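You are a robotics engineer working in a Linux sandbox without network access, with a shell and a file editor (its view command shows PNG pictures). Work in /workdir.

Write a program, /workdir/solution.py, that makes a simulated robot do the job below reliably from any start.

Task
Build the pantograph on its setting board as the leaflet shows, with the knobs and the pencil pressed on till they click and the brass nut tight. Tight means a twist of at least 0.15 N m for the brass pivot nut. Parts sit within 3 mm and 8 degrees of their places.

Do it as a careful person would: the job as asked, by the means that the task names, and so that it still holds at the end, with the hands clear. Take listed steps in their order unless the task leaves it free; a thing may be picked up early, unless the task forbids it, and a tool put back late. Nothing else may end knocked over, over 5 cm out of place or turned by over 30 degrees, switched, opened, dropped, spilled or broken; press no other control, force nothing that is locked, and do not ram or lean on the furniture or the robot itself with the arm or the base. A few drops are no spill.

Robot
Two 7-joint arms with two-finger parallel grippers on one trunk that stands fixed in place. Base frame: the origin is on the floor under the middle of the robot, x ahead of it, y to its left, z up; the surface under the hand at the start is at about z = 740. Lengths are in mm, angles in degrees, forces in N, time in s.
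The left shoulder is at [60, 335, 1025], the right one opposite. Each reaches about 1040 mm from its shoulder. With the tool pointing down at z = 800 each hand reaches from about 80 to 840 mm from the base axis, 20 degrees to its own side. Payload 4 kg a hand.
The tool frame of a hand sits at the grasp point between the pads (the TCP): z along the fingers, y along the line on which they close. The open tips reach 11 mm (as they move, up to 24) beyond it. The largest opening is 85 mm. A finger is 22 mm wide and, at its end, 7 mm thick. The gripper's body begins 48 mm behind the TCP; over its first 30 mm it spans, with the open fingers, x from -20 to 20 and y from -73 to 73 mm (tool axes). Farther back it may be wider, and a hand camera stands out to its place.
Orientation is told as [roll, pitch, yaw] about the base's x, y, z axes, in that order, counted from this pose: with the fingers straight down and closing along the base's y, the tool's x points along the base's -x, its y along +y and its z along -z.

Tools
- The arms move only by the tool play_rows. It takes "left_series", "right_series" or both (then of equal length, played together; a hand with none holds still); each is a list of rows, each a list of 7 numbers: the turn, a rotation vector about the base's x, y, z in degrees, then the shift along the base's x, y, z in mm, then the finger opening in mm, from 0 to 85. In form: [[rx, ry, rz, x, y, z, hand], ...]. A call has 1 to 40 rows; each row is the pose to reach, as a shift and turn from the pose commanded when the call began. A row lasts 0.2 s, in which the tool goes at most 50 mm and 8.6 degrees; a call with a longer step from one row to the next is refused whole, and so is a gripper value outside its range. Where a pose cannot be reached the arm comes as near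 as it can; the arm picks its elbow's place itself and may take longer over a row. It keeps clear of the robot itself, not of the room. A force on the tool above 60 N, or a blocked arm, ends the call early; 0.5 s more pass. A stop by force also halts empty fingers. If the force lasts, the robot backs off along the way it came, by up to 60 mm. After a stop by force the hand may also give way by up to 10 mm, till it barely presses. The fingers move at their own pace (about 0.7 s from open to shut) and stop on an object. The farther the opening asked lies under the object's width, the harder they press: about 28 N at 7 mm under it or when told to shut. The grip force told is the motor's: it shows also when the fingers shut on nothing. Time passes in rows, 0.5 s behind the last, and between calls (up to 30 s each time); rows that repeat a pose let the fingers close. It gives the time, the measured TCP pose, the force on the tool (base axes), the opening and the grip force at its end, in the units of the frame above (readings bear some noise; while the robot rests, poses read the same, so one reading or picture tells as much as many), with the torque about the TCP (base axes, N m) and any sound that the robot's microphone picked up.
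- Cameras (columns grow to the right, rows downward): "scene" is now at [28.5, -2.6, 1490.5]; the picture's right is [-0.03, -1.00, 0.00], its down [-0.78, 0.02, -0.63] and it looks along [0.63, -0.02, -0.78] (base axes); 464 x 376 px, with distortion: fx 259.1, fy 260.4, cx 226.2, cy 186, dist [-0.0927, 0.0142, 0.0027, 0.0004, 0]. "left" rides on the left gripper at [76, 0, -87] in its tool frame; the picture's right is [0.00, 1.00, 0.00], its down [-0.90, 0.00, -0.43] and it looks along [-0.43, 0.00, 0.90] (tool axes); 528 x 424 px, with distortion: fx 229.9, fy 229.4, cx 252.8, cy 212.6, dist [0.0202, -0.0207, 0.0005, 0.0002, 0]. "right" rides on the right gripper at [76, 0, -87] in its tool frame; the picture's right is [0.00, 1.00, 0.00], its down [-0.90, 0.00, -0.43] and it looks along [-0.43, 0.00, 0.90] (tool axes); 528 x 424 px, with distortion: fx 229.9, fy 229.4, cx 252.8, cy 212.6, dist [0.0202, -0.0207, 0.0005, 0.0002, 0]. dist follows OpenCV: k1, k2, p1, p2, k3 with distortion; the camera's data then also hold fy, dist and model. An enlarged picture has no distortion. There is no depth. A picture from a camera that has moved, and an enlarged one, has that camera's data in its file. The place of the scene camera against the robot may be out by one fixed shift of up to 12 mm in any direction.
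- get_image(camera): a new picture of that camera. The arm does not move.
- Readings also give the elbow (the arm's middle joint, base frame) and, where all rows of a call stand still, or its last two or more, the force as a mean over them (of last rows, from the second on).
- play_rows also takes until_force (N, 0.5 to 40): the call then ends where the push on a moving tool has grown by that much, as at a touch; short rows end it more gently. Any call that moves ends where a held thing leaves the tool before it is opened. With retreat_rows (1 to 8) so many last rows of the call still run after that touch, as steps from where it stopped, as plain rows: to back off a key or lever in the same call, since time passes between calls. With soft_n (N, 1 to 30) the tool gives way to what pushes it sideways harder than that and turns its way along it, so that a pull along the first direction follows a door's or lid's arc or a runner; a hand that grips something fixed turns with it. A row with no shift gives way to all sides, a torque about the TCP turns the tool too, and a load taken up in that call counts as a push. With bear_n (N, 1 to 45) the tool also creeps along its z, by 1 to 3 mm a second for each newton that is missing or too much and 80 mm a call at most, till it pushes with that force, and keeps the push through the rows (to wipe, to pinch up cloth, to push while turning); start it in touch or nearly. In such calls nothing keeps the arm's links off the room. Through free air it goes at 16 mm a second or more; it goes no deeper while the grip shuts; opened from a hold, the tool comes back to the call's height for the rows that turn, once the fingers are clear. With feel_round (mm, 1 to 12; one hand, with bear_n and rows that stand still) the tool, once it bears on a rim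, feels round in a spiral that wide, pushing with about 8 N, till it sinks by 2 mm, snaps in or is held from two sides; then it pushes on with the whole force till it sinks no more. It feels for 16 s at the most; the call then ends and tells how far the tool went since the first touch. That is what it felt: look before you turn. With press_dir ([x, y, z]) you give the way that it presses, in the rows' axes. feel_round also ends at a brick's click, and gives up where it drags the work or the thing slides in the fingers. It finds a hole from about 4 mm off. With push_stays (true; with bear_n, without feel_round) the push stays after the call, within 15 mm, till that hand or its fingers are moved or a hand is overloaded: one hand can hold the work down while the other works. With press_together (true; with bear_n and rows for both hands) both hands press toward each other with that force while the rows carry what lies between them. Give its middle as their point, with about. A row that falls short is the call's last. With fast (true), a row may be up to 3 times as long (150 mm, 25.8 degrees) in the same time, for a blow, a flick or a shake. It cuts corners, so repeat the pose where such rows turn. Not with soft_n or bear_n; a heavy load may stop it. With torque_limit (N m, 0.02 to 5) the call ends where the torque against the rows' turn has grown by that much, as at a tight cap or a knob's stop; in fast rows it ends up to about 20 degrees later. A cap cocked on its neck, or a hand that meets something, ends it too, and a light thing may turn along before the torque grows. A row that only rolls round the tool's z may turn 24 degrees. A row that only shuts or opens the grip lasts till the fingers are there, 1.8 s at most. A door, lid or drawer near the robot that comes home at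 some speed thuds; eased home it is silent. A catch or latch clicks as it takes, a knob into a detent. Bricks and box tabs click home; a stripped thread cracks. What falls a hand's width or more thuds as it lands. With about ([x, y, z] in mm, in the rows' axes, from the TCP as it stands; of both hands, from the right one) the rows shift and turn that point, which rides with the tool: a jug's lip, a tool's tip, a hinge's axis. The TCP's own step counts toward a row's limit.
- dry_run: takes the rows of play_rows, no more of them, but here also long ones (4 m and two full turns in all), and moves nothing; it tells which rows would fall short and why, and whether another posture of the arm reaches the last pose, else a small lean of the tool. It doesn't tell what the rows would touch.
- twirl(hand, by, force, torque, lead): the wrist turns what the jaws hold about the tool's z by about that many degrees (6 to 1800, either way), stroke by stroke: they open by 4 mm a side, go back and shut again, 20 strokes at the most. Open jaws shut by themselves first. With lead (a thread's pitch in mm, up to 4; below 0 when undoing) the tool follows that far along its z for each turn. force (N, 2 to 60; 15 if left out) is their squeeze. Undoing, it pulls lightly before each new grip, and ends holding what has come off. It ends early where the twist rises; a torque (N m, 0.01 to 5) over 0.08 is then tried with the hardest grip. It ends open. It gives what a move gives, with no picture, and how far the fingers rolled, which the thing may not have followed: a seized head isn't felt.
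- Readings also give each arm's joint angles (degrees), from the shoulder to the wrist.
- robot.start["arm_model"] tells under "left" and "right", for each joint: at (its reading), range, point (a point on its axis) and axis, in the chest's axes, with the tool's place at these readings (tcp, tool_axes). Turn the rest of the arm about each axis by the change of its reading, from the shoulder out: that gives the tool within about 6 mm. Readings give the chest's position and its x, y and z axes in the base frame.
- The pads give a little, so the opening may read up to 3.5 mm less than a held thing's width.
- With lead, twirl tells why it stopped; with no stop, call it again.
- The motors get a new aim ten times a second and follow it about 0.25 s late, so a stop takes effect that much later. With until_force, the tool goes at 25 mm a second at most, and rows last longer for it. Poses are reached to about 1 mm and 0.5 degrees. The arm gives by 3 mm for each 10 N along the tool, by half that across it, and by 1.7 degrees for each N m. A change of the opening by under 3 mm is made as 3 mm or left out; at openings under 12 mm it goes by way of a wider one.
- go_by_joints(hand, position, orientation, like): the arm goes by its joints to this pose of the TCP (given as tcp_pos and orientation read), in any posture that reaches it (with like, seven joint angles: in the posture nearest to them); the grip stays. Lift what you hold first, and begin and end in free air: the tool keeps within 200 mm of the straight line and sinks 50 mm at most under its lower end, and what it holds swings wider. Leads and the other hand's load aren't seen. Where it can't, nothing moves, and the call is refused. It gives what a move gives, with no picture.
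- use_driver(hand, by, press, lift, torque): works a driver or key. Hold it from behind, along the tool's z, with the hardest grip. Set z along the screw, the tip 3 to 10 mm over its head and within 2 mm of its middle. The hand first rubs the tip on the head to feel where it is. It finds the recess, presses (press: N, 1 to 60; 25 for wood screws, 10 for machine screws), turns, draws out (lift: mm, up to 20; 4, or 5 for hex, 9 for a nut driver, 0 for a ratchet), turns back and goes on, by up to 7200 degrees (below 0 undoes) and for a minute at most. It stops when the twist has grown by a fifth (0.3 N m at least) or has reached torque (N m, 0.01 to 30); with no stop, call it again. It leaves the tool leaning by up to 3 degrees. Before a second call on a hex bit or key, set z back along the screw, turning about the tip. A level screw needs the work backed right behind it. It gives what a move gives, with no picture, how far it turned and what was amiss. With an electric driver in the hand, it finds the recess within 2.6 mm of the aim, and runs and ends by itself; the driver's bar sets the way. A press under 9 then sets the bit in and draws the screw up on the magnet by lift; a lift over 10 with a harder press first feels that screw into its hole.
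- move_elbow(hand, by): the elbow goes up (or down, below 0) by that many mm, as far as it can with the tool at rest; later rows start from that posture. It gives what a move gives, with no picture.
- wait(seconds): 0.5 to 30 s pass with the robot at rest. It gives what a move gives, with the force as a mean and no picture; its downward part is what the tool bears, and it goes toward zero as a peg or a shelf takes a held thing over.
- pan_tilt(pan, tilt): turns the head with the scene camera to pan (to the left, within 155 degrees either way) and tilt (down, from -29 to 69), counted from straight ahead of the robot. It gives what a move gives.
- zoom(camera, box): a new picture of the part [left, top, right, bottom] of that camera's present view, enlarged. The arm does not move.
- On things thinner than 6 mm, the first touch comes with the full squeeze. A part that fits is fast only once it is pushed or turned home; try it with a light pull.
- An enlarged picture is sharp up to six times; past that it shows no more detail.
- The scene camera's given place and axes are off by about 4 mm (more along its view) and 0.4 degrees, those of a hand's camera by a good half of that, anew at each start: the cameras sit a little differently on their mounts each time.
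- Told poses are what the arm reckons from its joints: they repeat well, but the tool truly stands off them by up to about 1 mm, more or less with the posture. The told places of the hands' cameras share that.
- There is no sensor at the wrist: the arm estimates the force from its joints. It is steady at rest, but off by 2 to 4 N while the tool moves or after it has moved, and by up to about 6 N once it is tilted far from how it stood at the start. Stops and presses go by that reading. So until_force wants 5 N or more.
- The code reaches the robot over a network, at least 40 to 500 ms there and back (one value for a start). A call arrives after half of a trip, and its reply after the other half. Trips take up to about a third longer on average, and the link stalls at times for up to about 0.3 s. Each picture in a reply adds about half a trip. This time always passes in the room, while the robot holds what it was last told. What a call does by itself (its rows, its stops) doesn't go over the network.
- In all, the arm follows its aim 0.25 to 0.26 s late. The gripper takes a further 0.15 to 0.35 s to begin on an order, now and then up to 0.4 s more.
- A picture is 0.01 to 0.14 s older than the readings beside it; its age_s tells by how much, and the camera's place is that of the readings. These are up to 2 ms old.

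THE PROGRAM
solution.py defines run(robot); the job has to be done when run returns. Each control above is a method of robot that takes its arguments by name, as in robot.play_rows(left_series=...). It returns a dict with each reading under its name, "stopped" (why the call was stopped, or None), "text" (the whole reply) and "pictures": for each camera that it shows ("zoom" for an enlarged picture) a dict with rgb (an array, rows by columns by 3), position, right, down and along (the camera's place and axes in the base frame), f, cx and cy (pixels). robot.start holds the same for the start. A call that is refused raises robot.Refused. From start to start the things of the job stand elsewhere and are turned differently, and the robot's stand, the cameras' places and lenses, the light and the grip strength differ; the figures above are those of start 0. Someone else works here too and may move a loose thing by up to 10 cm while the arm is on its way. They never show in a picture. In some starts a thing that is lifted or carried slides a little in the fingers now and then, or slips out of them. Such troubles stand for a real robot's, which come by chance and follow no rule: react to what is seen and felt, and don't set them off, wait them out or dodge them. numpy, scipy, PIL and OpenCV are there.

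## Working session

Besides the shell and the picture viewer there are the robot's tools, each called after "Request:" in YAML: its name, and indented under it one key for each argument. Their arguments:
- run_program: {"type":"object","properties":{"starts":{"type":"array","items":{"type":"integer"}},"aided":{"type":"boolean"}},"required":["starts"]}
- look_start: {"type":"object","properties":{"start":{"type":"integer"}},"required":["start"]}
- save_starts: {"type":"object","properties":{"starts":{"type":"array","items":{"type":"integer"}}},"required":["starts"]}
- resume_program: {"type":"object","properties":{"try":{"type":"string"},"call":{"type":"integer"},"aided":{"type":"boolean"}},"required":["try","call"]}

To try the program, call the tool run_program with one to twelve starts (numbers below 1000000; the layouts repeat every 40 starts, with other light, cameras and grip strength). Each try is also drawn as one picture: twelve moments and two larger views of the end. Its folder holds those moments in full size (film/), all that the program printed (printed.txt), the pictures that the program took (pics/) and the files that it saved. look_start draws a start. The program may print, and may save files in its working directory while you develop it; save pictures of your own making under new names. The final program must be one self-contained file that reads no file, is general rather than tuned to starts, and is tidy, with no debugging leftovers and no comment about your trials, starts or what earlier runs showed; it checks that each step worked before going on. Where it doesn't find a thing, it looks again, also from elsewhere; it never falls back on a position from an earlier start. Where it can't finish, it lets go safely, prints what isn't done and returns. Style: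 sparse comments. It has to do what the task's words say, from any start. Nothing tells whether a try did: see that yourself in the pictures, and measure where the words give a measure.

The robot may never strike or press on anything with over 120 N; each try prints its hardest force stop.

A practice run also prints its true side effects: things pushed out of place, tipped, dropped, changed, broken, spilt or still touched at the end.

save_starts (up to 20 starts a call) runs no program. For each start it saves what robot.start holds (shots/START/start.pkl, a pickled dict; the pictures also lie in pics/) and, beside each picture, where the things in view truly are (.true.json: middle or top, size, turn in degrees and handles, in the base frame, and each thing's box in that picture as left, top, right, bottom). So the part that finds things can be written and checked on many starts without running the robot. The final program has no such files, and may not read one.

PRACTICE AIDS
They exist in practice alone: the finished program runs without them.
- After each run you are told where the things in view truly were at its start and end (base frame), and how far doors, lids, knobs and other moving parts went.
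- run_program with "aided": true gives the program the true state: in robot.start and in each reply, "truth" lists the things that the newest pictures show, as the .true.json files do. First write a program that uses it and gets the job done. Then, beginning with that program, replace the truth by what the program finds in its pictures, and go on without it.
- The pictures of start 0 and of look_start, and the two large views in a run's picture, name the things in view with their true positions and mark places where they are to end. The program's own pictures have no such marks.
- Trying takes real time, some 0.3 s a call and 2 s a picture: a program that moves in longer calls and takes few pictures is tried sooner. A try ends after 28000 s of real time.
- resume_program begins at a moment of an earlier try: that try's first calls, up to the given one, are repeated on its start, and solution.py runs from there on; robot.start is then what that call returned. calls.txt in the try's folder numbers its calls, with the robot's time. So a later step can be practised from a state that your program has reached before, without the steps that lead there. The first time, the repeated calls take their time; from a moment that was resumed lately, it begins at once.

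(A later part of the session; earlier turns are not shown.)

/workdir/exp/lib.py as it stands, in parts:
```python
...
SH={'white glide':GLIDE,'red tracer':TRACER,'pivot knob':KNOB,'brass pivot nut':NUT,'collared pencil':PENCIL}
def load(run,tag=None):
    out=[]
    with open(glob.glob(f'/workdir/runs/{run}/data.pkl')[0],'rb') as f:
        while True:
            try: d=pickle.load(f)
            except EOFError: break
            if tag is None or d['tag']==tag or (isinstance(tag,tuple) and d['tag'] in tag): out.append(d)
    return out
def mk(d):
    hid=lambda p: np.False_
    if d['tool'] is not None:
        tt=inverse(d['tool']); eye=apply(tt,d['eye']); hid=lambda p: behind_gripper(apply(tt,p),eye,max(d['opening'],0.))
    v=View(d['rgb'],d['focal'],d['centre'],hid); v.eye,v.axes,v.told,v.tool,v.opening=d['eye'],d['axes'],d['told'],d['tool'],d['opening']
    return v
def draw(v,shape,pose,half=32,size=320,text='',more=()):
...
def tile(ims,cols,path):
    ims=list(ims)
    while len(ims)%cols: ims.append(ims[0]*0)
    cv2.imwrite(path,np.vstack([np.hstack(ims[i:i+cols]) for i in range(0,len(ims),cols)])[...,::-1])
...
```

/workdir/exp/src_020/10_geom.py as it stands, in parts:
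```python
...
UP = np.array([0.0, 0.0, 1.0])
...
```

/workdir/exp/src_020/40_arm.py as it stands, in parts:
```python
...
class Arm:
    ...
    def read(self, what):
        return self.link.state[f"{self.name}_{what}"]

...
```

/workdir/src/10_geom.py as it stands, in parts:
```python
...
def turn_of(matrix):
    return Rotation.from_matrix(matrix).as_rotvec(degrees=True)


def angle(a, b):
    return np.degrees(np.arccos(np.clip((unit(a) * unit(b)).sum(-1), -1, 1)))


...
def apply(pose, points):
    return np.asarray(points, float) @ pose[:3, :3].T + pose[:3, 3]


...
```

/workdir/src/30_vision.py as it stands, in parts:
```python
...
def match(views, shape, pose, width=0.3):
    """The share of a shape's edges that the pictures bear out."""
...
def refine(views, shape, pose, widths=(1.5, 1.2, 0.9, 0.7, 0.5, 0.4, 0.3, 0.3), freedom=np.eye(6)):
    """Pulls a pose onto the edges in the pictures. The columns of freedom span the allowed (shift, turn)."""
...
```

```bash
cd /workdir && cat src/80_handle.py src/90_main.py
```

```text
def outline_points(shape, pose, margin):
    points = apply(pose, shape.skin[::7])
    return np.vstack([points + step for step in around(np.zeros(3), margin)])


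def glance(cell, arm, part, freedom):
    """The part's pose by one picture from where the hand is, or None if it is not near its known pose."""
    view = arm.shoot(outline_points(part.shape, part.pose, 8)).among(cell.ground(part))
    seen = refine([view], part.shape, part.pose, freedom=freedom)
    score = match([view], part.shape, seen)
    note("glance", (seen - part.pose)[:3, 3], turn_of(seen[:3, :3] @ part.pose[:3, :3].T), "score", score)  # DEV
    keep("hover", [view], shape=NAMES[part.shape], guess=part.pose, pose=seen, score=score)  # DEV
    return seen if score > 0.4 else None


def pick(cell, part, plan):
    """Checks that the part is still there, and takes it."""
    arm, shape = plan.arm, part.shape
    onward = carry_poses(arm, cell.ground(part), part, plan.pick, plan.place, plan.width)
    cell.go(arm, shifted(plan.pick, HOVER * UP), opening=max(plan.opening[0], 45), then=onward)
    round_and_upright = isinstance(shape, Turned) and abs(part.tilt - 90) > 80
    seen = glance(cell, arm, part, LEVEL if round_and_upright else LEVEL_AND_YAW)
    if seen is None:
        raise Trouble(f"the {NAMES[shape]} has moved")
    tool, part.pose = seen @ inverse(part.pose) @ plan.pick, seen
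    arm.move(shifted(tool, min(2 * shape.half, 30) * UP), opening=plan.opening[0])
    if arm.feel(tool, 9)["stopped"] and (arm.pose - tool)[2, 3] > 2:
        raise Trouble(f"the fingers met something at the {NAMES[shape]}")
    if np.linalg.norm((arm.pose - tool)[:3, 3]) > 1.2:
        arm.move(tool)
    arm.fingers(0)
    note("  closed", arm.width, arm.read("grip_force"), (arm.pose - tool)[:3, 3], arm.force)  # DEV
    if not plan.width - 4 < arm.width < plan.width + 2:
        raise Trouble(f"the fingers did not get the {NAMES[shape]}")
    miss = (inverse(arm.pose) @ tool)[:3, 3] * (1, 0, 1)
    cell.held, cell.grip = part, shifted(inverse(plan.place) @ plan.target, miss)


def sight_in_hand(cell, also=()):
    """Measures how the held part sits between the fingers, by a picture that shows these points too."""
    arm, shape = cell.working, cell.held.shape
    if not cell.holding:
        raise Trouble(f"the {NAMES[shape]} has slipped out")
    guess, axes = arm.pose @ cell.grip, arm.pose[:3, :3]
    view = arm.shoot(np.vstack([outline_points(shape, guess, 10), *also]))
    turns = axes[:, 1:] if isinstance(shape, Bar) else axes[:, 1:2]
    freedom = np.block([[axes, np.zeros(turns.shape)], [np.zeros((3, 3)), turns]])

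    def fit(start):
        pose = refine([view], shape, start, (1.2, 0.9, 0.6, 0.4, 0.3, 0.2, 0.2, 0.2), freedom)
        return match([view], shape, pose, 0.2), pose

    score, pose = fit(guess)
    slides = box_of_shifts(14, 0, 14) @ axes.T
    swings = [frame(turn(axes[:, 1], a) @ guess[:3, :3], guess[:3, 3])
              for a in np.arange(-16, 16.1) * min(5, 100 / shape.reach)]
    others = [fit(start) for start in coarse_search([view], shape, swings, slides)[:8]]
    note("in hand", (pose - guess)[:3, 3] @ axes, (turn_of(pose[:3, :3] @ guess[:3, :3].T) @ axes)[1], "score", score, max(o[0] for o in others), "width", arm.width)  # DEV
    score, pose = max([(score + 0.06, pose)] + others, key=lambda option: option[0])
    if np.linalg.norm((pose - guess)[:3, 3]) > 2: note("  SLID", (pose - guess)[:3, 3] @ axes, (turn_of(pose[:3, :3] @ guess[:3, :3].T) @ axes)[1])  # DEV
    keep("hand", [view], shape=NAMES[shape], guess=guess, pose=pose, score=score)  # DEV
    if score < 0.33:
        raise Trouble(f"the {NAMES[shape]} does not show in the hand")
    cell.grip = inverse(arm.pose) @ pose
    return view


def offset_of(view, marks):
    """How far the marks of a place show beside where they should be."""
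    total, weights = np.zeros(3), 1.0
    for shape, pose in marks:
        seen = refine([view], shape, pose, (1.0, 0.7, 0.5, 0.3, 0.2, 0.2), LEVEL)
        score, shift = match([view], shape, seen, 0.2), (seen - pose)[:3, 3]
        note("  mark", shift, score)  # DEV
        if score > 0.4 and np.linalg.norm(shift) < 2.5:
            weight = (score * view.scale(pose[:3, 3])) ** 2
            total, weights = total + weight * shift, weights + weight
    return total / weights


def tool_for(cell, target, planned):
    """The tool pose, near the planned one, that brings the held part to the target, or None if it has no room."""
    if isinstance(cell.held.shape, Bar):
        tool = min(target @ cell.held.shape.spins @ inverse(cell.grip), key=lambda t: angle(t[:3, 0], planned[:3, 0]))
    else:
        axis = planned[:3, :3] @ cell.grip[:3, 2]
        axes = turn(cross(axis, target[:3, 2]), angle(axis, target[:3, 2])) @ planned[:3, :3]
        tool = frame(axes, target[:3, 3] - axes @ cell.grip[:3, 3])
    roomy = np.isfinite(cell.ground().squeeze(shifted(tool, 2.5 * UP), [cell.working.width]))
    return tool if roomy and cell.working.predict([tool]) is not None else None


def revised(cell, plan, targets, extras):
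    """The plan for a part that sits in the fingers otherwise than was planned."""
    tools = targets @ inverse(cell.grip)
    _, i, opening = best_stance([plan.arm], cell.ground(), tools, extras, plan.arm.width)
    note("  revised", tool_angles(tools[i]), targets[i][:3, 3], angle(targets[i][:3, 2], UP))  # DEV
    return plan._replace(place=tools[i], target=targets[i], opening=(plan.opening[0], opening))


def let_go(cell, opening):
    arm, part = cell.working, cell.held
    part.pose = tidy_pose(part.shape, arm.pose @ cell.grip)
    arm.play([arm.pose])
    arm.fingers(opening)
    cell.held = None
    arm.back_off(HOVER)


def set_down(cell, plan):
    arm, part = plan.arm, cell.held
    for _ in range(3):
        cell.go(arm, shifted(plan.place, 25 * UP))
        sight_in_hand(cell)
        tool = tool_for(cell, plan.target, plan.place)
        if tool is not None:
            arm.move(shifted(tool, 8 * UP))
            arm.feel(shifted(tool, -0.3 * UP), 6, speed=2)
            note("set down", (arm.pose - tool)[:3, 3], arm.force)  # DEV
            return let_go(cell, plan.opening[1])
        plan = revised(cell, plan, *resting_places(arm, cell.ground(), part))
    raise Trouble(f"the {NAMES[part.shape]} cannot be set down")


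def seat(cell, plan, step):
    """Lowers the held part into or onto its place and lets go."""
    arm, shape = plan.arm, step.shape
    marks = [outline_points(mark, pose, 4) for mark, pose in step.marks]
    home = step.rest + min(0.3 * (step.travel - step.rest), 2.5)
    engaged = step.travel - max(3, step.travel / 4)
    # Feeling round would swing the pencil in the fingers, so its tip probes along the line of sight instead.
    for attempt, probe in enumerate((0, 3, -3, 5.5, -5.5)):
        ahead = unit(plan.place[:3, 0] * (1, 1, 0))
        cell.go(arm, shifted(plan.place, (step.travel + 18) * UP - 16 * ahead * bool(step.marks)))
        offset = offset_of(sight_in_hand(cell, marks), step.marks) + probe * ahead * (shape is PENCIL)
        tool = tool_for(cell, shifted(plan.target, offset), plan.place)
        if tool is None:
            plan = revised(cell, plan, step.pose @ shape.spins, 0)
            continue

        def gap():
            return (arm.pose - tool)[2, 3]

        arm.move(shifted(tool, (step.travel + 10) * UP))
        arm.move(shifted(tool, (step.travel + 4) * UP))
        arm.feel(shifted(tool, (step.rest - 3) * UP), 8, speed=3)
        note("  felt", (arm.pose - tool)[:3, 3], arm.force, turn_of(arm.pose[:3, :3] @ tool[:3, :3].T))  # DEV
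        last = np.inf
        while home < gap() < last - 1 and cell.holding:
            last = gap()
            arm.bear(8)
            note("  bore", (arm.pose - tool)[:3, 3], arm.force)  # DEV
        if gap() > home and cell.holding and (gap() < engaged - 1 or shape is NUT or attempt and shape is not PENCIL):
            arm.bear(9, feel_round=3.5)
            note("  felt round", (arm.pose - tool)[:3, 3], arm.force, turn_of(arm.pose[:3, :3] @ tool[:3, :3].T))  # DEV
        if not cell.holding:
            raise Trouble(f"the {NAMES[shape]} has slipped out")
        # What has begun to go on is not lifted again: it would take the work along.
        if shape is NUT:
            arm.twirl(360)
        if shape is NUT or gap() < engaged:
            return let_go(cell, plan.opening[1])
        arm.back_off(12)
    raise Trouble(f"the {NAMES[shape]} does not go into its place")


def touch(cell, arm, tool):
    """Lowers the shut fingertips to a pose until they meet something."""
    cell.go(arm, shifted(tool, 25 * UP), then=[tool])
    arm.fingers(0)
    arm.move(shifted(tool, 9 * UP))
    arm.feel(shifted(tool, -4 * UP), 6, speed=3)


def press(cell, part, clicks):
    """Presses a part home with the shut fingertips, and tells whether more than so many clicks have been heard."""
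    top = [part.at + part.shape.half * UP]
    arms = sorted(cell.arms, key=lambda arm: arm is not cell.working)
    try:
        arm, tool = fingertips_on(arms[:1], cell.ground(part), top, [0])
    except Trouble:
        arm, tool = fingertips_on(arms[1:], cell.ground(part), top, [0])
    touch(cell, arm, tool)
    for force in (15, 20, 26, 33):
        arm.bear(force)
        height = (arm.pose - tool)[2, 3]
        note("  pressed", force, tool_angles(tool), (arm.pose - tool)[:3, 3], arm.force)  # DEV
        if cell.link.clicks > clicks or height < -5:
            break
    arm.back_off(HOVER + force / 2)
    if abs(height) > 4:
        raise Trouble(f"the {NAMES[part.shape]} is not at the right height")
    return cell.link.clicks > clicks


def drag(cell, part, doubt):
    """Slides a part that the fingers have no room to take into the open, under the shut fingertips."""
    arm, tool, shift = best_drag(cell.arms, cell.ground(part), part, doubt)
    note("== drag", NAMES[part.shape], arm.name, part.at, part.tilt, "tool", tool[:3, 3], tool_angles(tool), "by", shift)  # DEV
    touch(cell, arm, tool)
    note("  touched", (arm.pose - tool)[:3, 3], arm.force)  # DEV
    if abs((arm.pose - tool)[2, 3]) < 5:
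        arm.bear(7)
        arm.bear(7, shift)
        part.pose = shifted(part.pose, (arm.pose - tool)[:3, 3] * (1, 1, 0))
        note("  dragged", (arm.pose - tool)[:3, 3], arm.force)  # DEV
    arm.back_off(HOVER)


def tighten(cell, part):
    """Screws the nut down, and tells whether it holds the twist."""
    width = 2 * NUT.grips[0][1]
    tools = part.pose @ NUT.spins @ frame(TOOL_DOWN, (tip_of(width) - 2) * UP)
    arm, i, opening = best_stance(cell.arms, cell.ground(part), tools, 0, width)
    cell.go(arm, shifted(tools[i], 25 * UP), opening=opening, then=[tools[i]])
    if arm.feel(tools[i], 9)["stopped"] and (arm.pose - tools[i])[2, 3] > 2:
        raise Trouble("the fingers met something at the brass nut")
    tight = any(arm.twirl(1080)["stopped"] for _ in range(4)) and arm.twirl(60)["stopped"]
    arm.fingers(opening)
    arm.back_off(HOVER)
    return "torque" in str(tight)


def recover(cell, plan):
    """Leaves the hand empty and clear after a failed move; a part that is still held is set down."""
    arm = cell.working
    if cell.held:
        arm.stay(3)
        note("  recover", arm.pose[:3, 3], arm.width)  # DEV
        cell.held.pose = arm.pose @ cell.grip
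    if cell.holding:
        try:
            arm.back_off(20)
            set_down(cell, revised(cell, plan, *resting_places(arm, cell.ground(), cell.held)))
        except Trouble as why:
            note("recover:", why)  # DEV
            put_back(cell, plan)
    elif cell.held:
        fall = cell.ground().over(cell.held.at) - 10
        cell.held.pose = shifted(cell.held.pose, -fall * UP)
    cell.held = None
    arm.fingers(max(arm.width, *plan.opening))
    arm.back_off(50)


def put_back(cell, plan):
    """Lowers what is held where it was taken, or failing that where the hand is."""
    arm = cell.working
    try:
        cell.go(arm, shifted(plan.pick, 30 * UP))
        arm.feel(plan.pick, 6, speed=2)
    except Trouble:
        arm.feel(shifted(arm.pose, (TABLE - arm.pose[2, 3]) * UP), 6)
    cell.held.pose = arm.pose @ cell.grip


# A part begins to engage `travel` mm above its pose, and stops `rest` mm above it until it is made fast.
Step = collections.namedtuple("Step", "name shape pose travel rest slant marks")
HOLE = Turned([(HOLE_RADIUS, 0), (HOLE_RADIUS, 0.01)])


def standing(shape, at, bottom):
    return frame(at=at + (bottom + shape.half) * UP)


def spanning(start, end, bottom):
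    return level_pose(*((start + end) / 2 + (bottom + 4) * UP), heading(end - start))


def pin(at, bottom, top):
    """What shows of a pin or screw, as (shape, pose)."""
    shape = Turned([(3, 0), (3, top - bottom - 1.5), (1.6, top - bottom)])
    return shape, standing(shape, at, bottom)


def leaflet_steps():
    joints = (("apex", APEX_AT), ("left", LEFT_AT), ("right", RIGHT_AT), ("tracer", TRACER_AT))
    steps = []
    for name, at in joints:
        shape = TRACER if name == "tracer" else GLIDE
        steps.append(Step(f"the {NAMES[shape]} in the {name} hole", shape, standing(shape, at, -13), 13, 0, 45,
                          [(HOLE, frame(at=at))]))
    for name, shape, start, end, bottom in (("the plain long bar", LONG_BAR, PIVOT_AT, APEX_AT, 12),
                                            ("the lower short bar", SHORT_BAR, TRACER_AT, RIGHT_AT, 12),
                                            ("the upper short bar", SHORT_BAR, TRACER_AT, LEFT_AT, 20),
                                            ("the pencil bar", PENCIL_BAR, PENCIL_AT, APEX_AT, 20)):
        steps.append(Step(name, shape, spanning(start, end, bottom), PIN_TOP - bottom, 0, 30, []))
    for name, at in joints:
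        steps.append(Step(f"the knob on the {name} pin", KNOB, standing(KNOB, at, 28), PIN_TOP - 28, 1.2, 30,
                          [pin(at, 28, PIN_TOP)]))
    steps.append(Step("the brass nut", NUT, standing(NUT, PIVOT_AT, 20), 8, 5.3, 0, [pin(PIVOT_AT, 20, 28)]))
    steps.append(Step("the pencil", PENCIL, standing(PENCIL, PENCIL_AT, -13.4), 53.4, 1.2, 45,
                      [(SOCKET, standing(SOCKET, PENCIL_AT, 28))]))
    return steps


def sits_at(step, pose):
    off = (pose - step.pose)[:3, 3]
    turned = min(angle(spun[:3, 0], step.pose[:3, 0]) for spun in pose @ step.shape.spins)
    return (np.linalg.norm(off[:2]) < 3.5 and -4 < off[2] < step.rest + 3.5 and angle(pose[:3, 2], UP) < 9
            and (isinstance(step.shape, Turned) or turned < 4))


def part_at(cell, step):
    """The part that sits in a step's place, or None."""
    for part in cell.parts:
        if part.shape is step.shape and part.step is None and sits_at(step, part.pose):
            rise = np.clip((part.pose - step.pose)[2, 3], 0, step.rest) * (step.shape is NUT)
            part.step, part.pose = step, shifted(step.pose, rise * UP)
        if part.step is step:
            return part
    return None


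def choose(cell, step, doubt):
    """The next move toward a step, as (part, plan, whether it mounts the part); no plan if it cannot be taken."""
    loose = [part for part in cell.parts if part.step is None]
    wanted = sorted((part for part in loose if part.shape is step.shape), key=lambda p: p.tilt - 200 * p.moves)
    if not wanted:
        raise Trouble(f"no {NAMES[step.shape]} was found")
    seats = step.pose @ step.shape.spins
    plans = [(part, best_plan(cell.arms, cell.ground(part), part, seats, np.zeros(len(seats)), step.slant, doubt))
             for part in wanted]
    direct = min(((part, plan) for part, plan in plans if plan), default=None,
                 key=lambda option: option[1].price - 20 * option[0].moves)
    if direct and direct[1].price - 20 * direct[0].moves < 17 + doubt:
        return *direct, True
    beside = [part for part in loose if part not in wanted and not part.moves
              and any(np.linalg.norm(apply(part.pose, part.shape.skin) - p.at, axis=1).min() < 55 for p in wanted)]
    for part in wanted + ([] if direct else beside):
        goal = step.pose[:3, 3] if part.shape is NUT else part.at
        fitter, ground = min(cell.arms, key=lambda arm: np.linalg.norm(arm.shoulder - goal)), cell.ground(part)
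        plan = best_plan(cell.arms, ground, part, *resting_places(fitter, ground, part), doubt=doubt)
        if plan:
            return part, plan, False
    return (*direct, True) if direct else (wanted[doubt % len(wanted)], None, False)


def transfer(cell, part, plan, step=None):
    """Takes a part and mounts it as the step asks, or sets it down. Tells whether it then shows as mounted."""
    note("==", step.name if step else NAMES[part.shape], "mount" if step else "move", plan.arm.name, "price", plan.price, "part", part.at, part.tilt, "pick", tool_angles(plan.pick), "place", tool_angles(plan.place), "to", plan.target[:3, 3], angle(plan.target[:3, 2], UP), "w", plan.width, np.array(plan.opening), (inverse(part.pose) @ plan.pick)[:3, 3])  # DEV
    try:
        pick(cell, part, plan)
        if step is None:
            set_down(cell, plan)
            return False
        _sabotage(cell, plan, step)  # DEV
        seat(cell, plan, step)
    except Trouble as why:
        note("FAILED", why)  # DEV
        if cell.working is plan.arm:
            recover(cell, plan)
        raise
    seen = glance(cell, plan.arm, part, np.eye(6))
    return seen is not None and sits_at(step, seen) and sits_at(step, part.pose)


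def advance(cell, step, doubt):
    """Makes one move toward a step: mounts its part, or brings a part to where or as it is easier to take."""
    part, plan, mounts = choose(cell, step, doubt)
    try:
        if plan is None:
            drag(cell, part, doubt + part.moves)
        elif transfer(cell, part, plan, step if mounts else None):
            return
    except Trouble:
        cell.forget(part)
        raise
    cell.parts.remove(part)
    again = examine(cell, part.shape, part.pose)
    if again:
        again.moves = part.moves + (not mounts)


def fasten(cell, part, clicks):
    """Presses or screws a part home if it needs that."""
    try:
        if part.shape is NUT:
            tight, part.pose = tighten(cell, part), part.step.pose
            if not tight or glance(cell, cell.working, part, LEVEL) is None:
                raise Trouble("the brass nut is not tight on the bar")
        if part.shape in (KNOB, PENCIL) and not any(press(cell, part, clicks) for _ in range(2)):
            print(f"No click was heard from {part.step.name}, though it was pressed down twice.")
    except Trouble:
        cell.working.back_off(50)
        cell.forget(part)
        raise
    part.fast = True


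def carry_out(cell, step):
    clicks, troubles = cell.link.clicks, 0
    for _ in range(16):
        try:
            survey(cell, [step.shape])
            part = part_at(cell, step)
            if part:
                return fasten(cell, part, clicks)
            advance(cell, step, troubles)
        except Trouble as why:
            note("TROUBLE", why)  # DEV
            cell.hints.insert(0, (step.shape, step.pose))
            troubles += 1
            if troubles == 7:
                raise
    raise Trouble(f"the {NAMES[step.shape]} does not stay in its place")


def inspect(cell):
    """Looks over the work, and doubts the uppermost parts that do not show in their places."""
    views = cell.views_of(vec(-5, 0, 20), 170)
    for part in [part for part in cell.parts if part.fast and part.shape in (KNOB, NUT, PENCIL)]:
        among = [view.among(cell.ground(part)) for view in views]
        seen = refine(among, part.shape, part.pose, freedom=LEVEL)
        note("inspect", part.step.name, (seen - part.pose)[:3, 3], match(among, part.shape, seen, 0.5))  # DEV
        if match(among, part.shape, seen, 0.5) < 0.35 or not sits_at(part.step, seen):
            cell.parts.remove(part)
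            again = examine(cell, part.shape, part.pose)
            if again and part_at(cell, part.step) is again:
                again.fast = True


def run(robot):
    cell, steps = Cell(robot), leaflet_steps()

    def undone():
        return [step for step in steps if not any(part.step is step and part.fast for part in cell.parts)]

    try:
        cell.calibrate()
        examine(cell, PENCIL, IN_HOLDER)
        survey(cell, list(NAMES))
        for _ in range(3):
            if undone():
                for step in undone():
                    carry_out(cell, step)
                inspect(cell)
    except Trouble as why:
        print(f"Stopped: {why}.")
    try:
        cell.park()
    except Trouble as why:
        print(f"The arm could not be parked: {why}.")
    if undone():
        print("Not done:", "; ".join(step.name for step in undone()) + ".")
```

```bash
cd /workdir && cat exp/lib.py exp/e0.py tools/build.sh tools/sm.sh tools/lg.sh tools/sub.py; ls runs exp; nproc
```

```text
import sys,pickle,time,glob
exec(''.join(open(f).read() for f in sorted(glob.glob('/workdir/src/[0-8]*.py'))))
def note(*a): print(*a)
SH={'white glide':GLIDE,'red tracer':TRACER,'pivot knob':KNOB,'brass pivot nut':NUT,'collared pencil':PENCIL}
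def load(run,tag=None):
    out=[]
    with open(glob.glob(f'/workdir/runs/{run}/data.pkl')[0],'rb') as f:
        while True:
            try: d=pickle.load(f)
            except EOFError: break
            if tag is None or d['tag']==tag or (isinstance(tag,tuple) and d['tag'] in tag): out.append(d)
    return out
def mk(d):
    hid=lambda p: np.False_
    if d['tool'] is not None:
        tt=inverse(d['tool']); eye=apply(tt,d['eye']); hid=lambda p: behind_gripper(apply(tt,p),eye,max(d['opening'],0.))
    v=View(d['rgb'],d['focal'],d['centre'],hid); v.eye,v.axes,v.told,v.tool,v.opening=d['eye'],d['axes'],d['told'],d['tool'],d['opening']
    return v
def draw(v,shape,pose,half=32,size=320,text='',more=()):
    im=np.clip(255*(v.rgb/255.)**0.6,0,255).astype(np.uint8)
    c=v.project(pose[:3,3]); k=size/(2*half*v.scale(pose[:3,3]))
    im=cv2.warpAffine(im,np.float32([[k,0,size/2-k*c[0]],[0,k,size/2-k*c[1]]]),(size,size),flags=cv2.INTER_CUBIC)
    for (s,p),col in zip([(shape,pose)]+list(more),[(0,255,255),(0,255,0),(255,0,255)]*3):
        if s is None: continue
        P,T=seen_edges(v,s,p)
        for u in (v.project(P)-c)*k+size/2: cv2.circle(im,(int(round(u[0])),int(round(u[1]))),1,col,-1)
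    cv2.putText(im,text,(3,12),0,0.42,(255,255,0),1)
    return im
def tile(ims,cols,path):
    ims=list(ims)
    while len(ims)%cols: ims.append(ims[0]*0)
    cv2.imwrite(path,np.vstack([np.hstack(ims[i:i+cols]) for i in range(0,len(ims),cols)])[...,::-1])
SH.update({n:s for s,n in NAMES.items()})
BARE=Ground()
def gr(d): return BARE.under([Part(SH[n],p) for n,p in d.get('parts',[])])
# re-run best_fit on saved examine views
exec(open('/workdir/exp/lib.py').read())
np.set_printoptions(precision=1,suppress=True,linewidth=200)
def fit(V,g,m,r):
    s2,p=identify(V,m,best_fit(V,g,m,r,d.get('sight',UP),int(__import__('os').environ.get('SP',16)))); return s2,p,float(agreement([v.among(g) for v in V],s2,p)*g.bears(s2,p))
D=load(sys.argv[1],'examine')
D=D[:int(sys.argv[2])] if ',' not in sys.argv[2] else [d for d in D if any(t and abs(d['time']-float(t))<0.3 for t in sys.argv[2].split(','))]
for d in D:
    V=[mk(v) for v in d['views']]; sh=SH[d['shape']]; t0=time.time()
    g=gr(d); m=LONG_BAR if sh is PENCIL_BAR else sh
    s2,p,s=fit(V,g,m,d['rough'])
    wrong=[round(fit(V,g,o,frame(at=d['rough'][:3,3]))[2],2) for o in (GLIDE,KNOB,NUT) if o is not sh] if len(sys.argv)>3 else ''
    print(NAMES[s2],round(d['score'],2),'->',round(s,2),(p-d['pose'])[:3,3],round(angle(p[:3,2],UP)),wrong,round(time.time()-t0,1))
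#!/bin/bash
# build.sh [dev|final] [extra file replacing the main module]
cd /workdir
if [ -n "$2" ]; then files="$(ls src/[0-8]*.py) $2"; else files="$(ls src/[0-9]*.py)"; fi
if [ "$1" = final ]; then cat $files | grep -v '# DEV$' > solution.py; else cat $files > solution.py; fi
python3 -m py_compile solution.py && wc -l solution.py
#!/bin/bash
# sm.sh NNN : summary of all starts of a run
for d in $(ls -d /workdir/runs/$1_start* | sort -t t -k3 -n); do r=$(basename $d)
echo "--- $r snaps $(grep -c "'heard': '.*snap" $d/log.txt) torque $(grep -c 'rose to the torque' $d/log.txt) moves $(grep -c '==.* move ' $d/log.txt) likely $(grep -c likely $d/log.txt) examines $(grep -c ' examine ' $d/log.txt) $(tr '\n' ' ' < $d/printed.txt | cut -c1-300)"
W=${W:-170} /workdir/tools/lg.sh $r | grep -E "TROUBLE|SABOT|rest:|felt round|revised|examine:|cal view|thud|crack" ; done
#!/bin/bash
# lg.sh run from to : compact log
awk -v a=${2:-0} -v b=${3:-99999} '$1>=a && $1<=b' /workdir/runs/$1/log.txt | sed -E 's/np.float64//g; s/ +/ /g; s/\[ /[/g; s/ \]/]/g; s/\. / /g; s/\.\]/]/g' | cut -c1-${W:-230}
def sub(f,a,b):
    f='/workdir/src/'+f if '/' not in f else f
    s=open(f).read(); assert s.count(a)==1,(f,s.count(a),a); open(f,'w').write(s.replace(a,b))
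def cut(f,a,b,new):
    f='/workdir/src/'+f if '/' not in f else f
    s=open(f).read(); i=s.index(a); j=s.index(b,i) if b else len(s); open(f,'w').write(s[:i]+new+s[j:])
exp:
b0.py
b1.py
base.py
c0.py
c1.py
cal0.py
d0.py
e0.py
e1.py
e2.py
e3.py
e4.py
kin0.py
l0.py
l1.py
l2.py
lib.py
m0.py
m1.py
p0.py
p1.py
p2.py
radii.py
raw_head.py
s1.py
show.py
solution_012.py
src_012
src_019
src_020
v0.py
v1.py
v2.py
v3.py
v4.py
v5.py
v6.py
v7.py

runs:
002_start0
004_start2
005_start1
005_start11
005_start19
005_start7
006_start3
006_start4
007_start3
007_start4
008_start0
009_start0
010_start0
011_start0
011_start1
011_start2
012_start0
012_start1
012_start2
013_start0
014_start0
015_start0
016_start0
017_start1
017_start3
017_start7
017_start8
018_start0
018_start10
018_start11
018_start12
018_start13
018_start14
018_start15
018_start2
018_start4
018_start5
018_start6
018_start9
019_start16
019_start17
019_start18
019_start19
019_start20
019_start21
019_start22
019_start23
020_start0
020_start1
020_start18
020_start19
020_start2
020_start20
020_start22
020_start3
020_start4
020_start5
2
```

```bash
cd /workdir && export OMP_NUM_THREADS=1 && (timeout 500 python3 exp/e0.py 020_start0 614.8,647.2, > /tmp/a1.txt 2>&1 & timeout 500 python3 exp/e0.py 020_start2 283.7,769.9, > /tmp/a2.txt 2>&1; wait); cat /tmp/a1.txt /tmp/a2.txt; timeout 200 python3 exp/e0.py 020_start19 994.4,
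```

```text
knob 0.42 -> 0.42 [ 0.5 -2.8  6.5] 103  1.4
knob 0.0 -> 0.31 [-26.3  26.3  30.1] 81  1.8
white glide 0.69 -> 0.27 [-41.5  -2.1  -0.4] 93  2.3
knob 0.72 -> 0.27 [ 2.1 -0.  10.1] 132  1.5
knob 0.75 -> 0.32 [-1.1 -1.7 10.2] 123  1.5
```

```bash
cd /workdir && export OMP_NUM_THREADS=1 && (timeout 550 python3 exp/e0.py 020_start1 60 > /tmp/a1.txt 2>&1 & timeout 550 python3 exp/e0.py 020_start22 60 > /tmp/a2.txt 2>&1; wait); grep -v sockets /tmp/a1.txt; echo; grep -v sockets /tmp/a2.txt
```

```text
pencil 0.67 -> 0.7 [-0.   0.  -0.3] 0  3.8
white glide 0.73 -> 0.73 [-0.   0.   0.1] 0  1.0
white glide 0.6 -> 0.6 [ 0.1 -0.  -0. ] 90  2.4
white glide 0.72 -> 0.71 [-0.  -0.   0.1] 0  1.1
red tracer 0.75 -> 0.75 [-0.  -0.   0.1] 0  1.0
short bar 0.82 -> 0.82 [0. 0. 0.] 0  0.8
short bar 0.85 -> 0.85 [0. 0. 0.] 0  0.7
plain long bar 0.63 -> 0.63 [0. 0. 0.] 0  1.1
pencil bar 0.67 -> 0.67 [0. 0. 0.] 0  1.1
knob 0.85 -> 0.85 [0. 0. 0.] 0  0.8
knob 0.87 -> 0.87 [0. 0. 0.] 0  0.7
knob 0.85 -> 0.85 [0. 0. 0.] 0  0.8
knob 0.85 -> 0.85 [0. 0. 0.] 0  0.8
brass nut 0.77 -> 0.77 [0. 0. 0.] 32  0.9
white glide 0.61 -> 0.61 [0.  0.  0.1] 0  2.3
white glide 0.68 -> 0.68 [0.1 0.1 0. ] 90  1.0
white glide 0.68 -> 0.68 [0.1 0.1 0. ] 90  2.2
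white glide 0.63 -> 0.65 [-0.   0.1  0. ] 90  2.3
white glide 0.64 -> 0.66 [-0.1  0.1 -0. ] 90  2.4
knob 0.9 -> 0.9 [0. 0. 0.] 0  0.7
brass nut 0.79 -> 0.79 [0. 0. 0.] 0  0.8
pencil 0.67 -> 0.67 [ 0.   0.  -0.3] 0  3.7

pencil 0.63 -> 0.65 [-0.  -0.  -0.3] 0  3.7
white glide 0.75 -> 0.75 [-0.  -0.   0.1] 0  1.0
white glide 0.72 -> 0.72 [-0.  -0.   0.1] 0  1.0
white glide 0.66 -> 0.67 [0.  0.1 0. ] 90  2.2
red tracer 0.59 -> 0.65 [ 0.  -0.2  0.1] 90  2.1
short bar 0.82 -> 0.82 [0. 0. 0.] 0  0.7
short bar 0.86 -> 0.86 [0. 0. 0.] 0  0.8
pencil bar 0.68 -> 0.68 [0. 0. 0.] 0  1.0
plain long bar 0.75 -> 0.75 [0. 0. 0.] 0  1.1
knob 0.69 -> 0.69 [0. 0. 0.] 90  0.8
knob 0.83 -> 0.83 [0. 0. 0.] 0  0.8
knob 0.82 -> 0.82 [0. 0. 0.] 0  0.8
knob 0.84 -> 0.84 [0. 0. 0.] 0  0.8
brass nut 0.7 -> 0.7 [0. 0. 0.] 90  1.0
white glide 0.67 -> 0.67 [0.  0.  0.1] 0  2.2
white glide 0.59 -> 0.61 [-0.1 -0.  -0. ] 90  2.1
white glide 0.18 -> 0.17 [ -1.8 -46.2   0.9] 70  2.1
white glide 0.58 -> 0.59 [-0.1 -0.  -0. ] 90  2.1
red tracer 0.63 -> 0.69 [-0.1  0.1 -0. ] 90  1.0
white glide 0.23 -> 0.17 [15.7 -0.4 -3.3] 61  2.4
red tracer 0.61 -> 0.66 [0.2 0.1 0. ] 90  2.2
plain long bar 0.73 -> 0.73 [0. 0. 0.] 2  1.1
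plain long bar 0.82 -> 0.82 [0. 0. 0.] 29  1.1
short bar 0.85 -> 0.85 [0. 0. 0.] 0  0.7
knob 0.83 -> 0.83 [0. 0. 0.] 0  0.7
brass nut 0.75 -> 0.75 [0. 0. 0.] 0  0.8
pencil 0.36 -> 0.3 [-36.8  -8.4   0.9] 90  3.8
pencil 0.37 -> 0.46 [-28.  -10.9 -14.9] 94  3.9
pencil 0.33 -> 0.46 [-26.7  -8.6  -9.3] 95  4.0
pencil 0.37 -> 0.47 [-28.2 -10.9 -14.9] 94  4.0
pencil 0.34 -> 0.6 [-27.2  -4.   -1.2] 90  3.8
pencil 0.53 -> 0.57 [-0.2 -0.  -0.1] 90  3.7
pencil 0.6 -> 0.72 [-0.1 -0.3 -0.2] 90  1.1
pencil 0.57 -> 0.64 [0.1 0.3 0.2] 90  3.7
pencil 0.31 -> 0.28 [-3.2  0.1 -6.6] 25  3.5
pencil 0.54 -> 0.68 [ 0.1  0.4 -0.2] 109  3.8
pencil 0.59 -> 0.66 [0.2 0.3 0.1] 90  3.7
pencil 0.29 -> 0.28 [-2.8 -0.  -5.6] 25  3.7
pencil 0.56 -> 0.67 [ 0.2  0.4 -0.2] 109  3.8
pencil 0.6 -> 0.65 [0.2 0.3 0.1] 90  3.8
pencil 0.3 -> 0.31 [ 1.9 -0.2  6.7] 25  3.9
pencil 0.58 -> 0.7 [-0.2  0.4 -0.2] 110  1.3
pencil 0.58 -> 0.64 [0.1 0.3 0.2] 90  3.9
pencil 0.63 -> 0.65 [ 0.   0.  -0.3] 0  3.6
```

```bash
cd /workdir && W=190 tools/lg.sh 020_start22 1000 1500 | grep -v "likely\|sockets" | head -120
```

```text
1006.5 #485 > twirl {'fingers rolled': 920.0, 'strokes': 6}
1006.5 #485 twirled [-68.78 139.78 51.1] 41.2
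1078.8 #486 > twirl {'fingers rolled': 890.0, 'strokes': 6}
1078.8 #486 twirled [-69.58 139.78 49.4] 41.2
1101.0 #487 > twirl the twist at the wrist rose to the torque asked for {'fingers rolled': 2.0, 'strokes': 2}
1101.0 #487 twirled [-69.88 139.58 49.6] 41.2
1113.1 #488 > twirl the twist at the wrist rose to the torque asked for {'fingers rolled': 2.0, 'strokes': 2}
1113.1 #488 twirled [-69.98 139.58 49.7] 41.2
1115.6 #491 glance [-0.4 -0.52 0] [0 0 0] score 0.75
1115.6 #491 == the pencil mount right price 3.01 part [99.9 -300.15 30.01] 0.0 pick [0 0 -165] place [0 0 -150] to [-70 -140 33.7] 0.0 w 14.0 [27 27] [0 0 34.81]
1127.8 #495 glance [0.06 -0.07 0] [0 0 0] score 0.79
1133.8 #498 closed 14.0 23.4 [-0.34 -0.19 0.03] [0.5 0.8 2.1]
1136.3 #499 SABOTAGE the pencil [5.38 -211.44 144.95]
1140.6 #502 FAILED sabotage
1142.1 #503 recover [5.18 -211.24 145.05] 0.0
1145.0 #505 TROUBLE sabotage
1150.0 #509 examine pencil [5.5 -211.17 -10] -> [19.83 -187.72 -10.92] tilt 97.55 score 0.25
1150.0 #509 wider pencil [5.5 -211.17 -10] -> [61.94 -188.34 -13.79] tilt 92.3 score 0.36
1170.4 #517 examine pencil [56.57 -189.4 -12.5] -> [75.89 -178.91 -0.67] tilt 76.34 score 0.37
1170.4 #517 wider pencil [56.57 -189.4 -12.5] -> [75.89 -178.91 -0.67] tilt 76.34 score 0.37
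1182.7 #521 examine pencil [30.12 -195.51 -12.5] -> [49.15 -190.51 -13.04] tilt 93.25 score 0.44
1182.7 #521 wider pencil [30.12 -195.51 -12.5] -> [74.93 -181.18 -5.72] tilt 89.33 score 0.33
1202.5 #529 examine pencil [56.57 -189.4 -12.5] -> [75.82 -178.89 -0.63] tilt 76.25 score 0.37
1202.5 #529 wider pencil [56.57 -189.4 -12.5] -> [75.82 -178.89 -0.63] tilt 76.25 score 0.37
1215.1 #533 examine pencil [30.12 -195.51 -12.5] -> [49.23 -190.64 -13.02] tilt 93.28 score 0.44
1215.1 #533 wider pencil [30.12 -195.51 -12.5] -> [76.32 -186.89 -11.26] tilt 94.99 score 0.34
1235.8 #541 examine pencil [60.05 -188.45 -12.5] -> [49.5 -190.84 -12.32] tilt 90.68 score 0.53
1235.8 #541 == pencil move right price 21.31 part [49.5 -190.84 -12.32] 90.68 pick [-15 -0.68 -166.12] place [0 0 -90] to [-120 -300 -13.03] 90.0 w 7.0 [14 20] [-22.25 -5.96 -17.2]
1242.9 #543 glance [-0.03 0.11 0] [-0 0 -0.12] score 0.58
1249.5 #546 closed 7.2 22.8 [0.25 -0.72 -0.07] [0.5 -1 2.2]
1254.3 #548 in hand [0.15 0.57 1.09] 3.16 score 0.57 0.56 width 7.2
1258.1 #550 set down [0.47 -0.24 0.21] [1.1 -2.2 3.9]
1269.1 #558 examine pencil [-119.44 -300.25 -12.83] -> [-117.43 -300.31 -12.2] tilt 90.6 score 0.6
1269.1 #558 == pencil move right price 13.42 part [-117.43 -300.31 -12.2] 90.6 pick [0 0.6 89.5] place [0 0 -120] to [-120 -300 -13.03] 90.0 w 7.4 [20.4 20.4] [-21.54 0 34.8]
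1277.3 #560 glance [0.07 0.51 0] [-0 0 -0.05] score 0.62
1283.3 #563 closed 7.6 22.7 [0.87 0.13 -0.22] [1.4 0.6 1.6]
1289.6 #565 in hand [0.91 -0.25 0.4] 0.63 score 0.59 0.59 width 7.6
1293.4 #567 set down [-0.52 -0.37 0.17] [1.5 -0 2.9]
1303.9 #575 examine pencil [-120.52 -300.32 -12.78] -> [-119.84 -300.24 -12.73] tilt 89.66 score 0.57
1303.9 #575 == the pencil mount right price 12.38 part [-119.84 -300.24 -12.73] 89.66 pick [0 44.66 -120.18] place [0 -45 -90] to [-70 -140 33.7] 0.0 w 7.4 [20.4 20.4] [-19.12 0 48.26]
1303.9 #575 reset [-8.6 25.4 -35.7 104.1 17.5 56 -23]
1315.3 #579 glance [-0.2 -0.2 0] [-0 0 0.19] score 0.62
1321.1 #582 closed 7.6 23.0 [-0.11 -0.09 0.08] [-0.2 0.4 0.7]
1326.4 #584 in hand [-1.18 0.69 1.22] -2.99 score 0.69 0.67 width 7.6
1326.4 #584 mark [1.1 -0.07 0] 0.82
1331.3 #587 > play_rows stopped in row 4 (right hand): touch 
1331.3 #587 felt [-0.19 -0.97 52.91] [1.6 1.4 2.8] [-0.09 0.07 0.29]
1333.8 #588 bore [-0.09 -0.77 52.81] [1.1 1.8 7.9]
1336.9 #591 in hand [0.16 -0.42 -0.08] 0.81 score 0.67 0.65 width 7.6
1336.9 #591 mark [0.81 0.15 0] 0.8
1341.9 #594 > play_rows stopped in row 5 (right hand): touch 
1341.9 #594 felt [0.05 0.03 52.92] [1.7 2.5 -0.3] [-0.08 -0.07 -0.27]
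1344.3 #595 bore [-0.05 0.43 52.72] [1.6 2.1 6.4]
1361.5 #596 > play_rows {'the right tool went since the first touch': [-0.2, 1.7, -3.1]}
1361.5 #596 felt round [-0.45 2.13 49.42] [0.8 2.3 7.4] [-0.38 -0.22 0.66]
1366.0 #600 glance [-0.05 -1.13 -1.96] [3.92 0.63 -0.01] score 0.14
1372.3 #604 examine pencil [-69.37 -138.07 83.25] -> [-59.36 -148.07 74.81] tilt 25.18 score 0.31
1372.3 #604 wider pencil [-69.37 -138.07 83.25] -> [-59.36 -148.07 74.82] tilt 25.19 score 0.31
1391.8 #612 examine pencil [-57.38 -203.64 -12.5] -> [-61.42 -190.55 -0.16] tilt 110.31 score 0.54
1391.8 #612 == pencil move right price 7.89 part [-61.42 -190.55 -0.16] 110.31 pick [0 20.31 -99.07] place [0 0 -120] to [-120 -300 -13.03] 90.0 w 14.0 [27 27] [-21.51 -0 13.3]
1399.3 #614 glance [0.12 0.29 0] [-0 0 -0.11] score 0.59
1405.2 #617 closed 13.6 22.2 [-0.54 0.45 -0.34] [-0.9 -1.7 1.5]
1408.5 #619 in hand [-1.05 -0.08 1.36] -1.54 score 0.51 0.45 width 13.6
1412.3 #621 set down [0.36 -0.06 -0.21] [-0.4 0.4 2.4]
1422.9 #629 examine pencil [-119.66 -300.11 -13.27] -> [-119.17 -299.34 -12.81] tilt 89.84 score 0.59
1422.9 #629 == the pencil mount right price 12.55 part [-119.17 -299.34 -12.81] 89.84 pick [0 44.84 -120.31] place [0 -45 -90] to [-70 -140 33.7] 0.0 w 7.4 [20.4 20.4] [-19.12 -0 48.26]
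1430.4 #631 glance [0.03 0.08 0] [-0 -0 0.05] score 0.6
1436.0 #634 closed 7.6 22.0 [-0.28 -0.13 -0.29] [0.3 0.3 -0.4]
1441.3 #636 in hand [-1.18 0.28 0.72] -2.75 score 0.7 0.66 width 7.6
1441.3 #636 mark [0.36 1.47 0] 0.82
1446.3 #639 > play_rows stopped in row 4 (right hand): touch 
1446.3 #639 felt [0.32 -0.06 53.16] [1 2.5 3] [0.05 0.07 -0.01]
1448.7 #640 bore [0.32 0.44 52.96] [0.1 2.7 8.3]
1451.9 #643 in hand [0.16 -0.05 -0.02] 0.38 score 0.65 0.62 width 7.6
1451.9 #643 mark [0.63 1.58 0] 0.81
1456.9 #646 > play_rows stopped in row 4 (right hand): touch 
1456.9 #646 felt [0.05 -0.13 53.18] [1.1 1.5 3.8] [0.03 -0.07 0.03]
1459.4 #647 bore [0.05 0.27 53.08] [0.7 1.5 7.6]
1476.4 #648 > play_rows {'the right tool went since the first touch': [0.8, -2.0, -3.0]}
1476.4 #648 felt round [0.94 -1.63 49.88] [-1.4 2 6.5] [-0.27 -0.22 -0.54]
1480.8 #652 glance [0.26 5.15 3.49] [-1.8 0.32 0] score 0.14
1487.3 #656 examine pencil [-68.51 -140.55 83.67] -> [-59.35 -148.12 74.59] tilt 25.32 score 0.29
1487.3 #656 wider pencil [-68.51 -140.55 83.67] -> [-59.3 -148.14 74.78] tilt 25.42 score 0.29
```

```bash
cd /workdir && cat > exp/h0.py <<'EOF'
# re-fit in-hand views
exec(open('/workdir/exp/lib.py').read())
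np.set_printoptions(precision=2,suppress=True,linewidth=200)
ims=[]
for run in sys.argv[2:]:
  for d in load(run,'hand'):
    if d['shape']!=sys.argv[1]: continue
    v=mk(d['views'][0]); shape=SH[d['shape']]; guess=d['guess']; axes=v.tool[:3,:3]
    turns=axes[:,1:2]
    freedom=np.block([[axes,np.zeros(turns.shape)],[np.zeros((3,3)),turns]])
    pose=refine([v],shape,guess,(1.2,0.9,0.6,0.4,0.3,0.2,0.2,0.2),freedom)
    s=match([v],shape,pose,0.2)
    tip=lambda p: apply(p,-shape.half*UP)
    print(run,round(d['time']),'slant',round(angle(axes[:,2],-guess[:3,2])),'old',(d['pose']-guess)[:3,3]@axes,round((turn_of(d['pose'][:3,:3]@guess[:3,:3].T)@axes)[1],2),round(d['score'],2),'new',(pose-guess)[:3,3]@axes,round((turn_of(pose[:3,:3]@guess[:3,:3].T)@axes)[1],2),round(s,2),'tip new-old',tip(pose)-tip(d['pose']),'tip new-guess',tip(pose)-tip(guess))
    ims.append(draw(v,shape,pose,60,420,f"{run} {d['time']:.0f}"))
tile(ims[:12],4,'/workdir/view/a.png')
EOF
python3 exp/h0.py pencil 020_start22 020_start1 020_start4 020_start5 020_start18 020_start20
```

```text
020_start22 1254 slant 90 old [0.15 0.57 1.09] 3.16 0.63 new [-0.11  0.57 -0.04] 1.1 0.66 tip new-old [ 0.   -0.31  2.82] tip new-guess [ 0.56 -0.11 -0.86]
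020_start22 1290 slant 90 old [ 0.91 -0.25  0.4 ] 0.63 0.65 new [ 1.39 -0.26  0.43] -0.19 0.69 tip new-old [ 0.24  0.43 -0.69] tip new-guess [ 0.48  1.33 -0.58]
020_start22 1326 slant 45 old [-1.18  0.69  1.22] -2.99 0.75 new [-0.3   0.66  1.6 ] 1.83 0.64 tip new-old [-0.02  4.28 -0.93] tip new-guess [ 0.66  0.14 -0.9 ]
020_start22 1337 slant 42 old [ 0.16 -0.42 -0.08] 0.81 0.73 new [ 1.05 -0.4   0.25] 5.5 0.62 tip new-old [ 0.03  4.21 -0.87] tip new-guess [-0.39  5.05 -0.96]
020_start22 1408 slant 90 old [-1.05 -0.08  1.36] -1.54 0.57 new [ 0.45  0.24 -0.25] -1.15 0.65 tip new-old [1.04 1.15 1.92] tip new-guess [ 0.43  0.26 -0.69]
020_start22 1441 slant 45 old [-1.18  0.28  0.72] -2.75 0.76 new [-0.28  0.32  1.04] 1.83 0.63 tip new-old [ 0.05  4.15 -0.89] tip new-guess [ 0.32  0.57 -0.51]
020_start22 1452 slant 42 old [ 0.16 -0.05 -0.02] 0.38 0.71 new [1.11 0.03 0.32] 5.11 0.61 tip new-old [ 0.08  4.28 -0.91] tip new-guess [ 0.03  4.72 -1.03]
020_start22 1525 slant 90 old [-1.02 -0.29  0.54] -0.85 0.55 new [ 0.56 -0.05 -1.12] -0.5 0.67 tip new-old [0.99 1.24 1.96] tip new-guess [0.23 0.5  0.71]
020_start22 1560 slant 45 old [-1.72  0.11  1.64] -2.48 0.68 new [-0.8   0.2   2.02] 2.05 0.6 tip new-old [ 0.1   4.07 -0.93] tip new-guess [ 0.2  -0.32 -0.83]
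020_start22 1570 slant 43 old [ 0.37  0.09 -0.26] -0.26 0.65 new [1.37 0.23 0.02] 4.62 0.59 tip new-old [ 0.14  4.49 -0.93] tip new-guess [ 0.23  4.73 -1.  ]
020_start22 1641 slant 90 old [-0.22 -0.23 -0.11] -0.81 0.59 new [ 0.71 -0.26 -0.83] -0.98 0.69 tip new-old [0.44 0.82 0.59] tip new-guess [0.13 0.74 0.03]
020_start22 1677 slant 45 old [-0.82  0.8   1.12] -2.65 0.75 new [0.04 0.8  1.48] 1.83 0.66 tip new-old [ 0.03  4.01 -0.89] tip new-guess [ 0.8   0.47 -1.05]
020_start1 1002 slant 15 old [ 0.17 -0.02 -1.19] -1.37 0.66 new [ 0.04  0.01 -0.25] -0.59 0.6 tip new-old [ 0.67  0.35 -0.95] tip new-guess [-0.43 -0.26  0.26]
020_start4 873 slant 0 old [-0.04 -0.05  0.25] -0.93 0.71 new [ 0.23 -0.07  0.85] 0.16 0.67 tip new-old [ 0.99  0.6  -0.62] tip new-guess [ 0.27  0.24 -0.85]
020_start5 938 slant 0 old [-0.54  0.03  0.42] -0.84 0.68 new [-0.21  0.02  0.9 ] 0.15 0.62 tip new-old [ 0.97  0.58 -0.49] tip new-guess [-0.07 -0.06 -0.9 ]
020_start18 917 slant 0 old [-1.78  0.14  1.26] -0.07 0.54 new [-1.19  0.16  1.36] 0.81 0.5 tip new-old [ 1.14  0.64 -0.1 ] tip new-guess [-0.38 -0.41 -1.35]
020_start20 966 slant 0 old [-1.95  0.07  2.35] -0.77 0.51 new [-1.3   0.13  2.36] 0.08 0.47 tip new-old [ 1.19  0.63 -0.01] tip new-guess [-0.99 -0.74 -2.36]
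```

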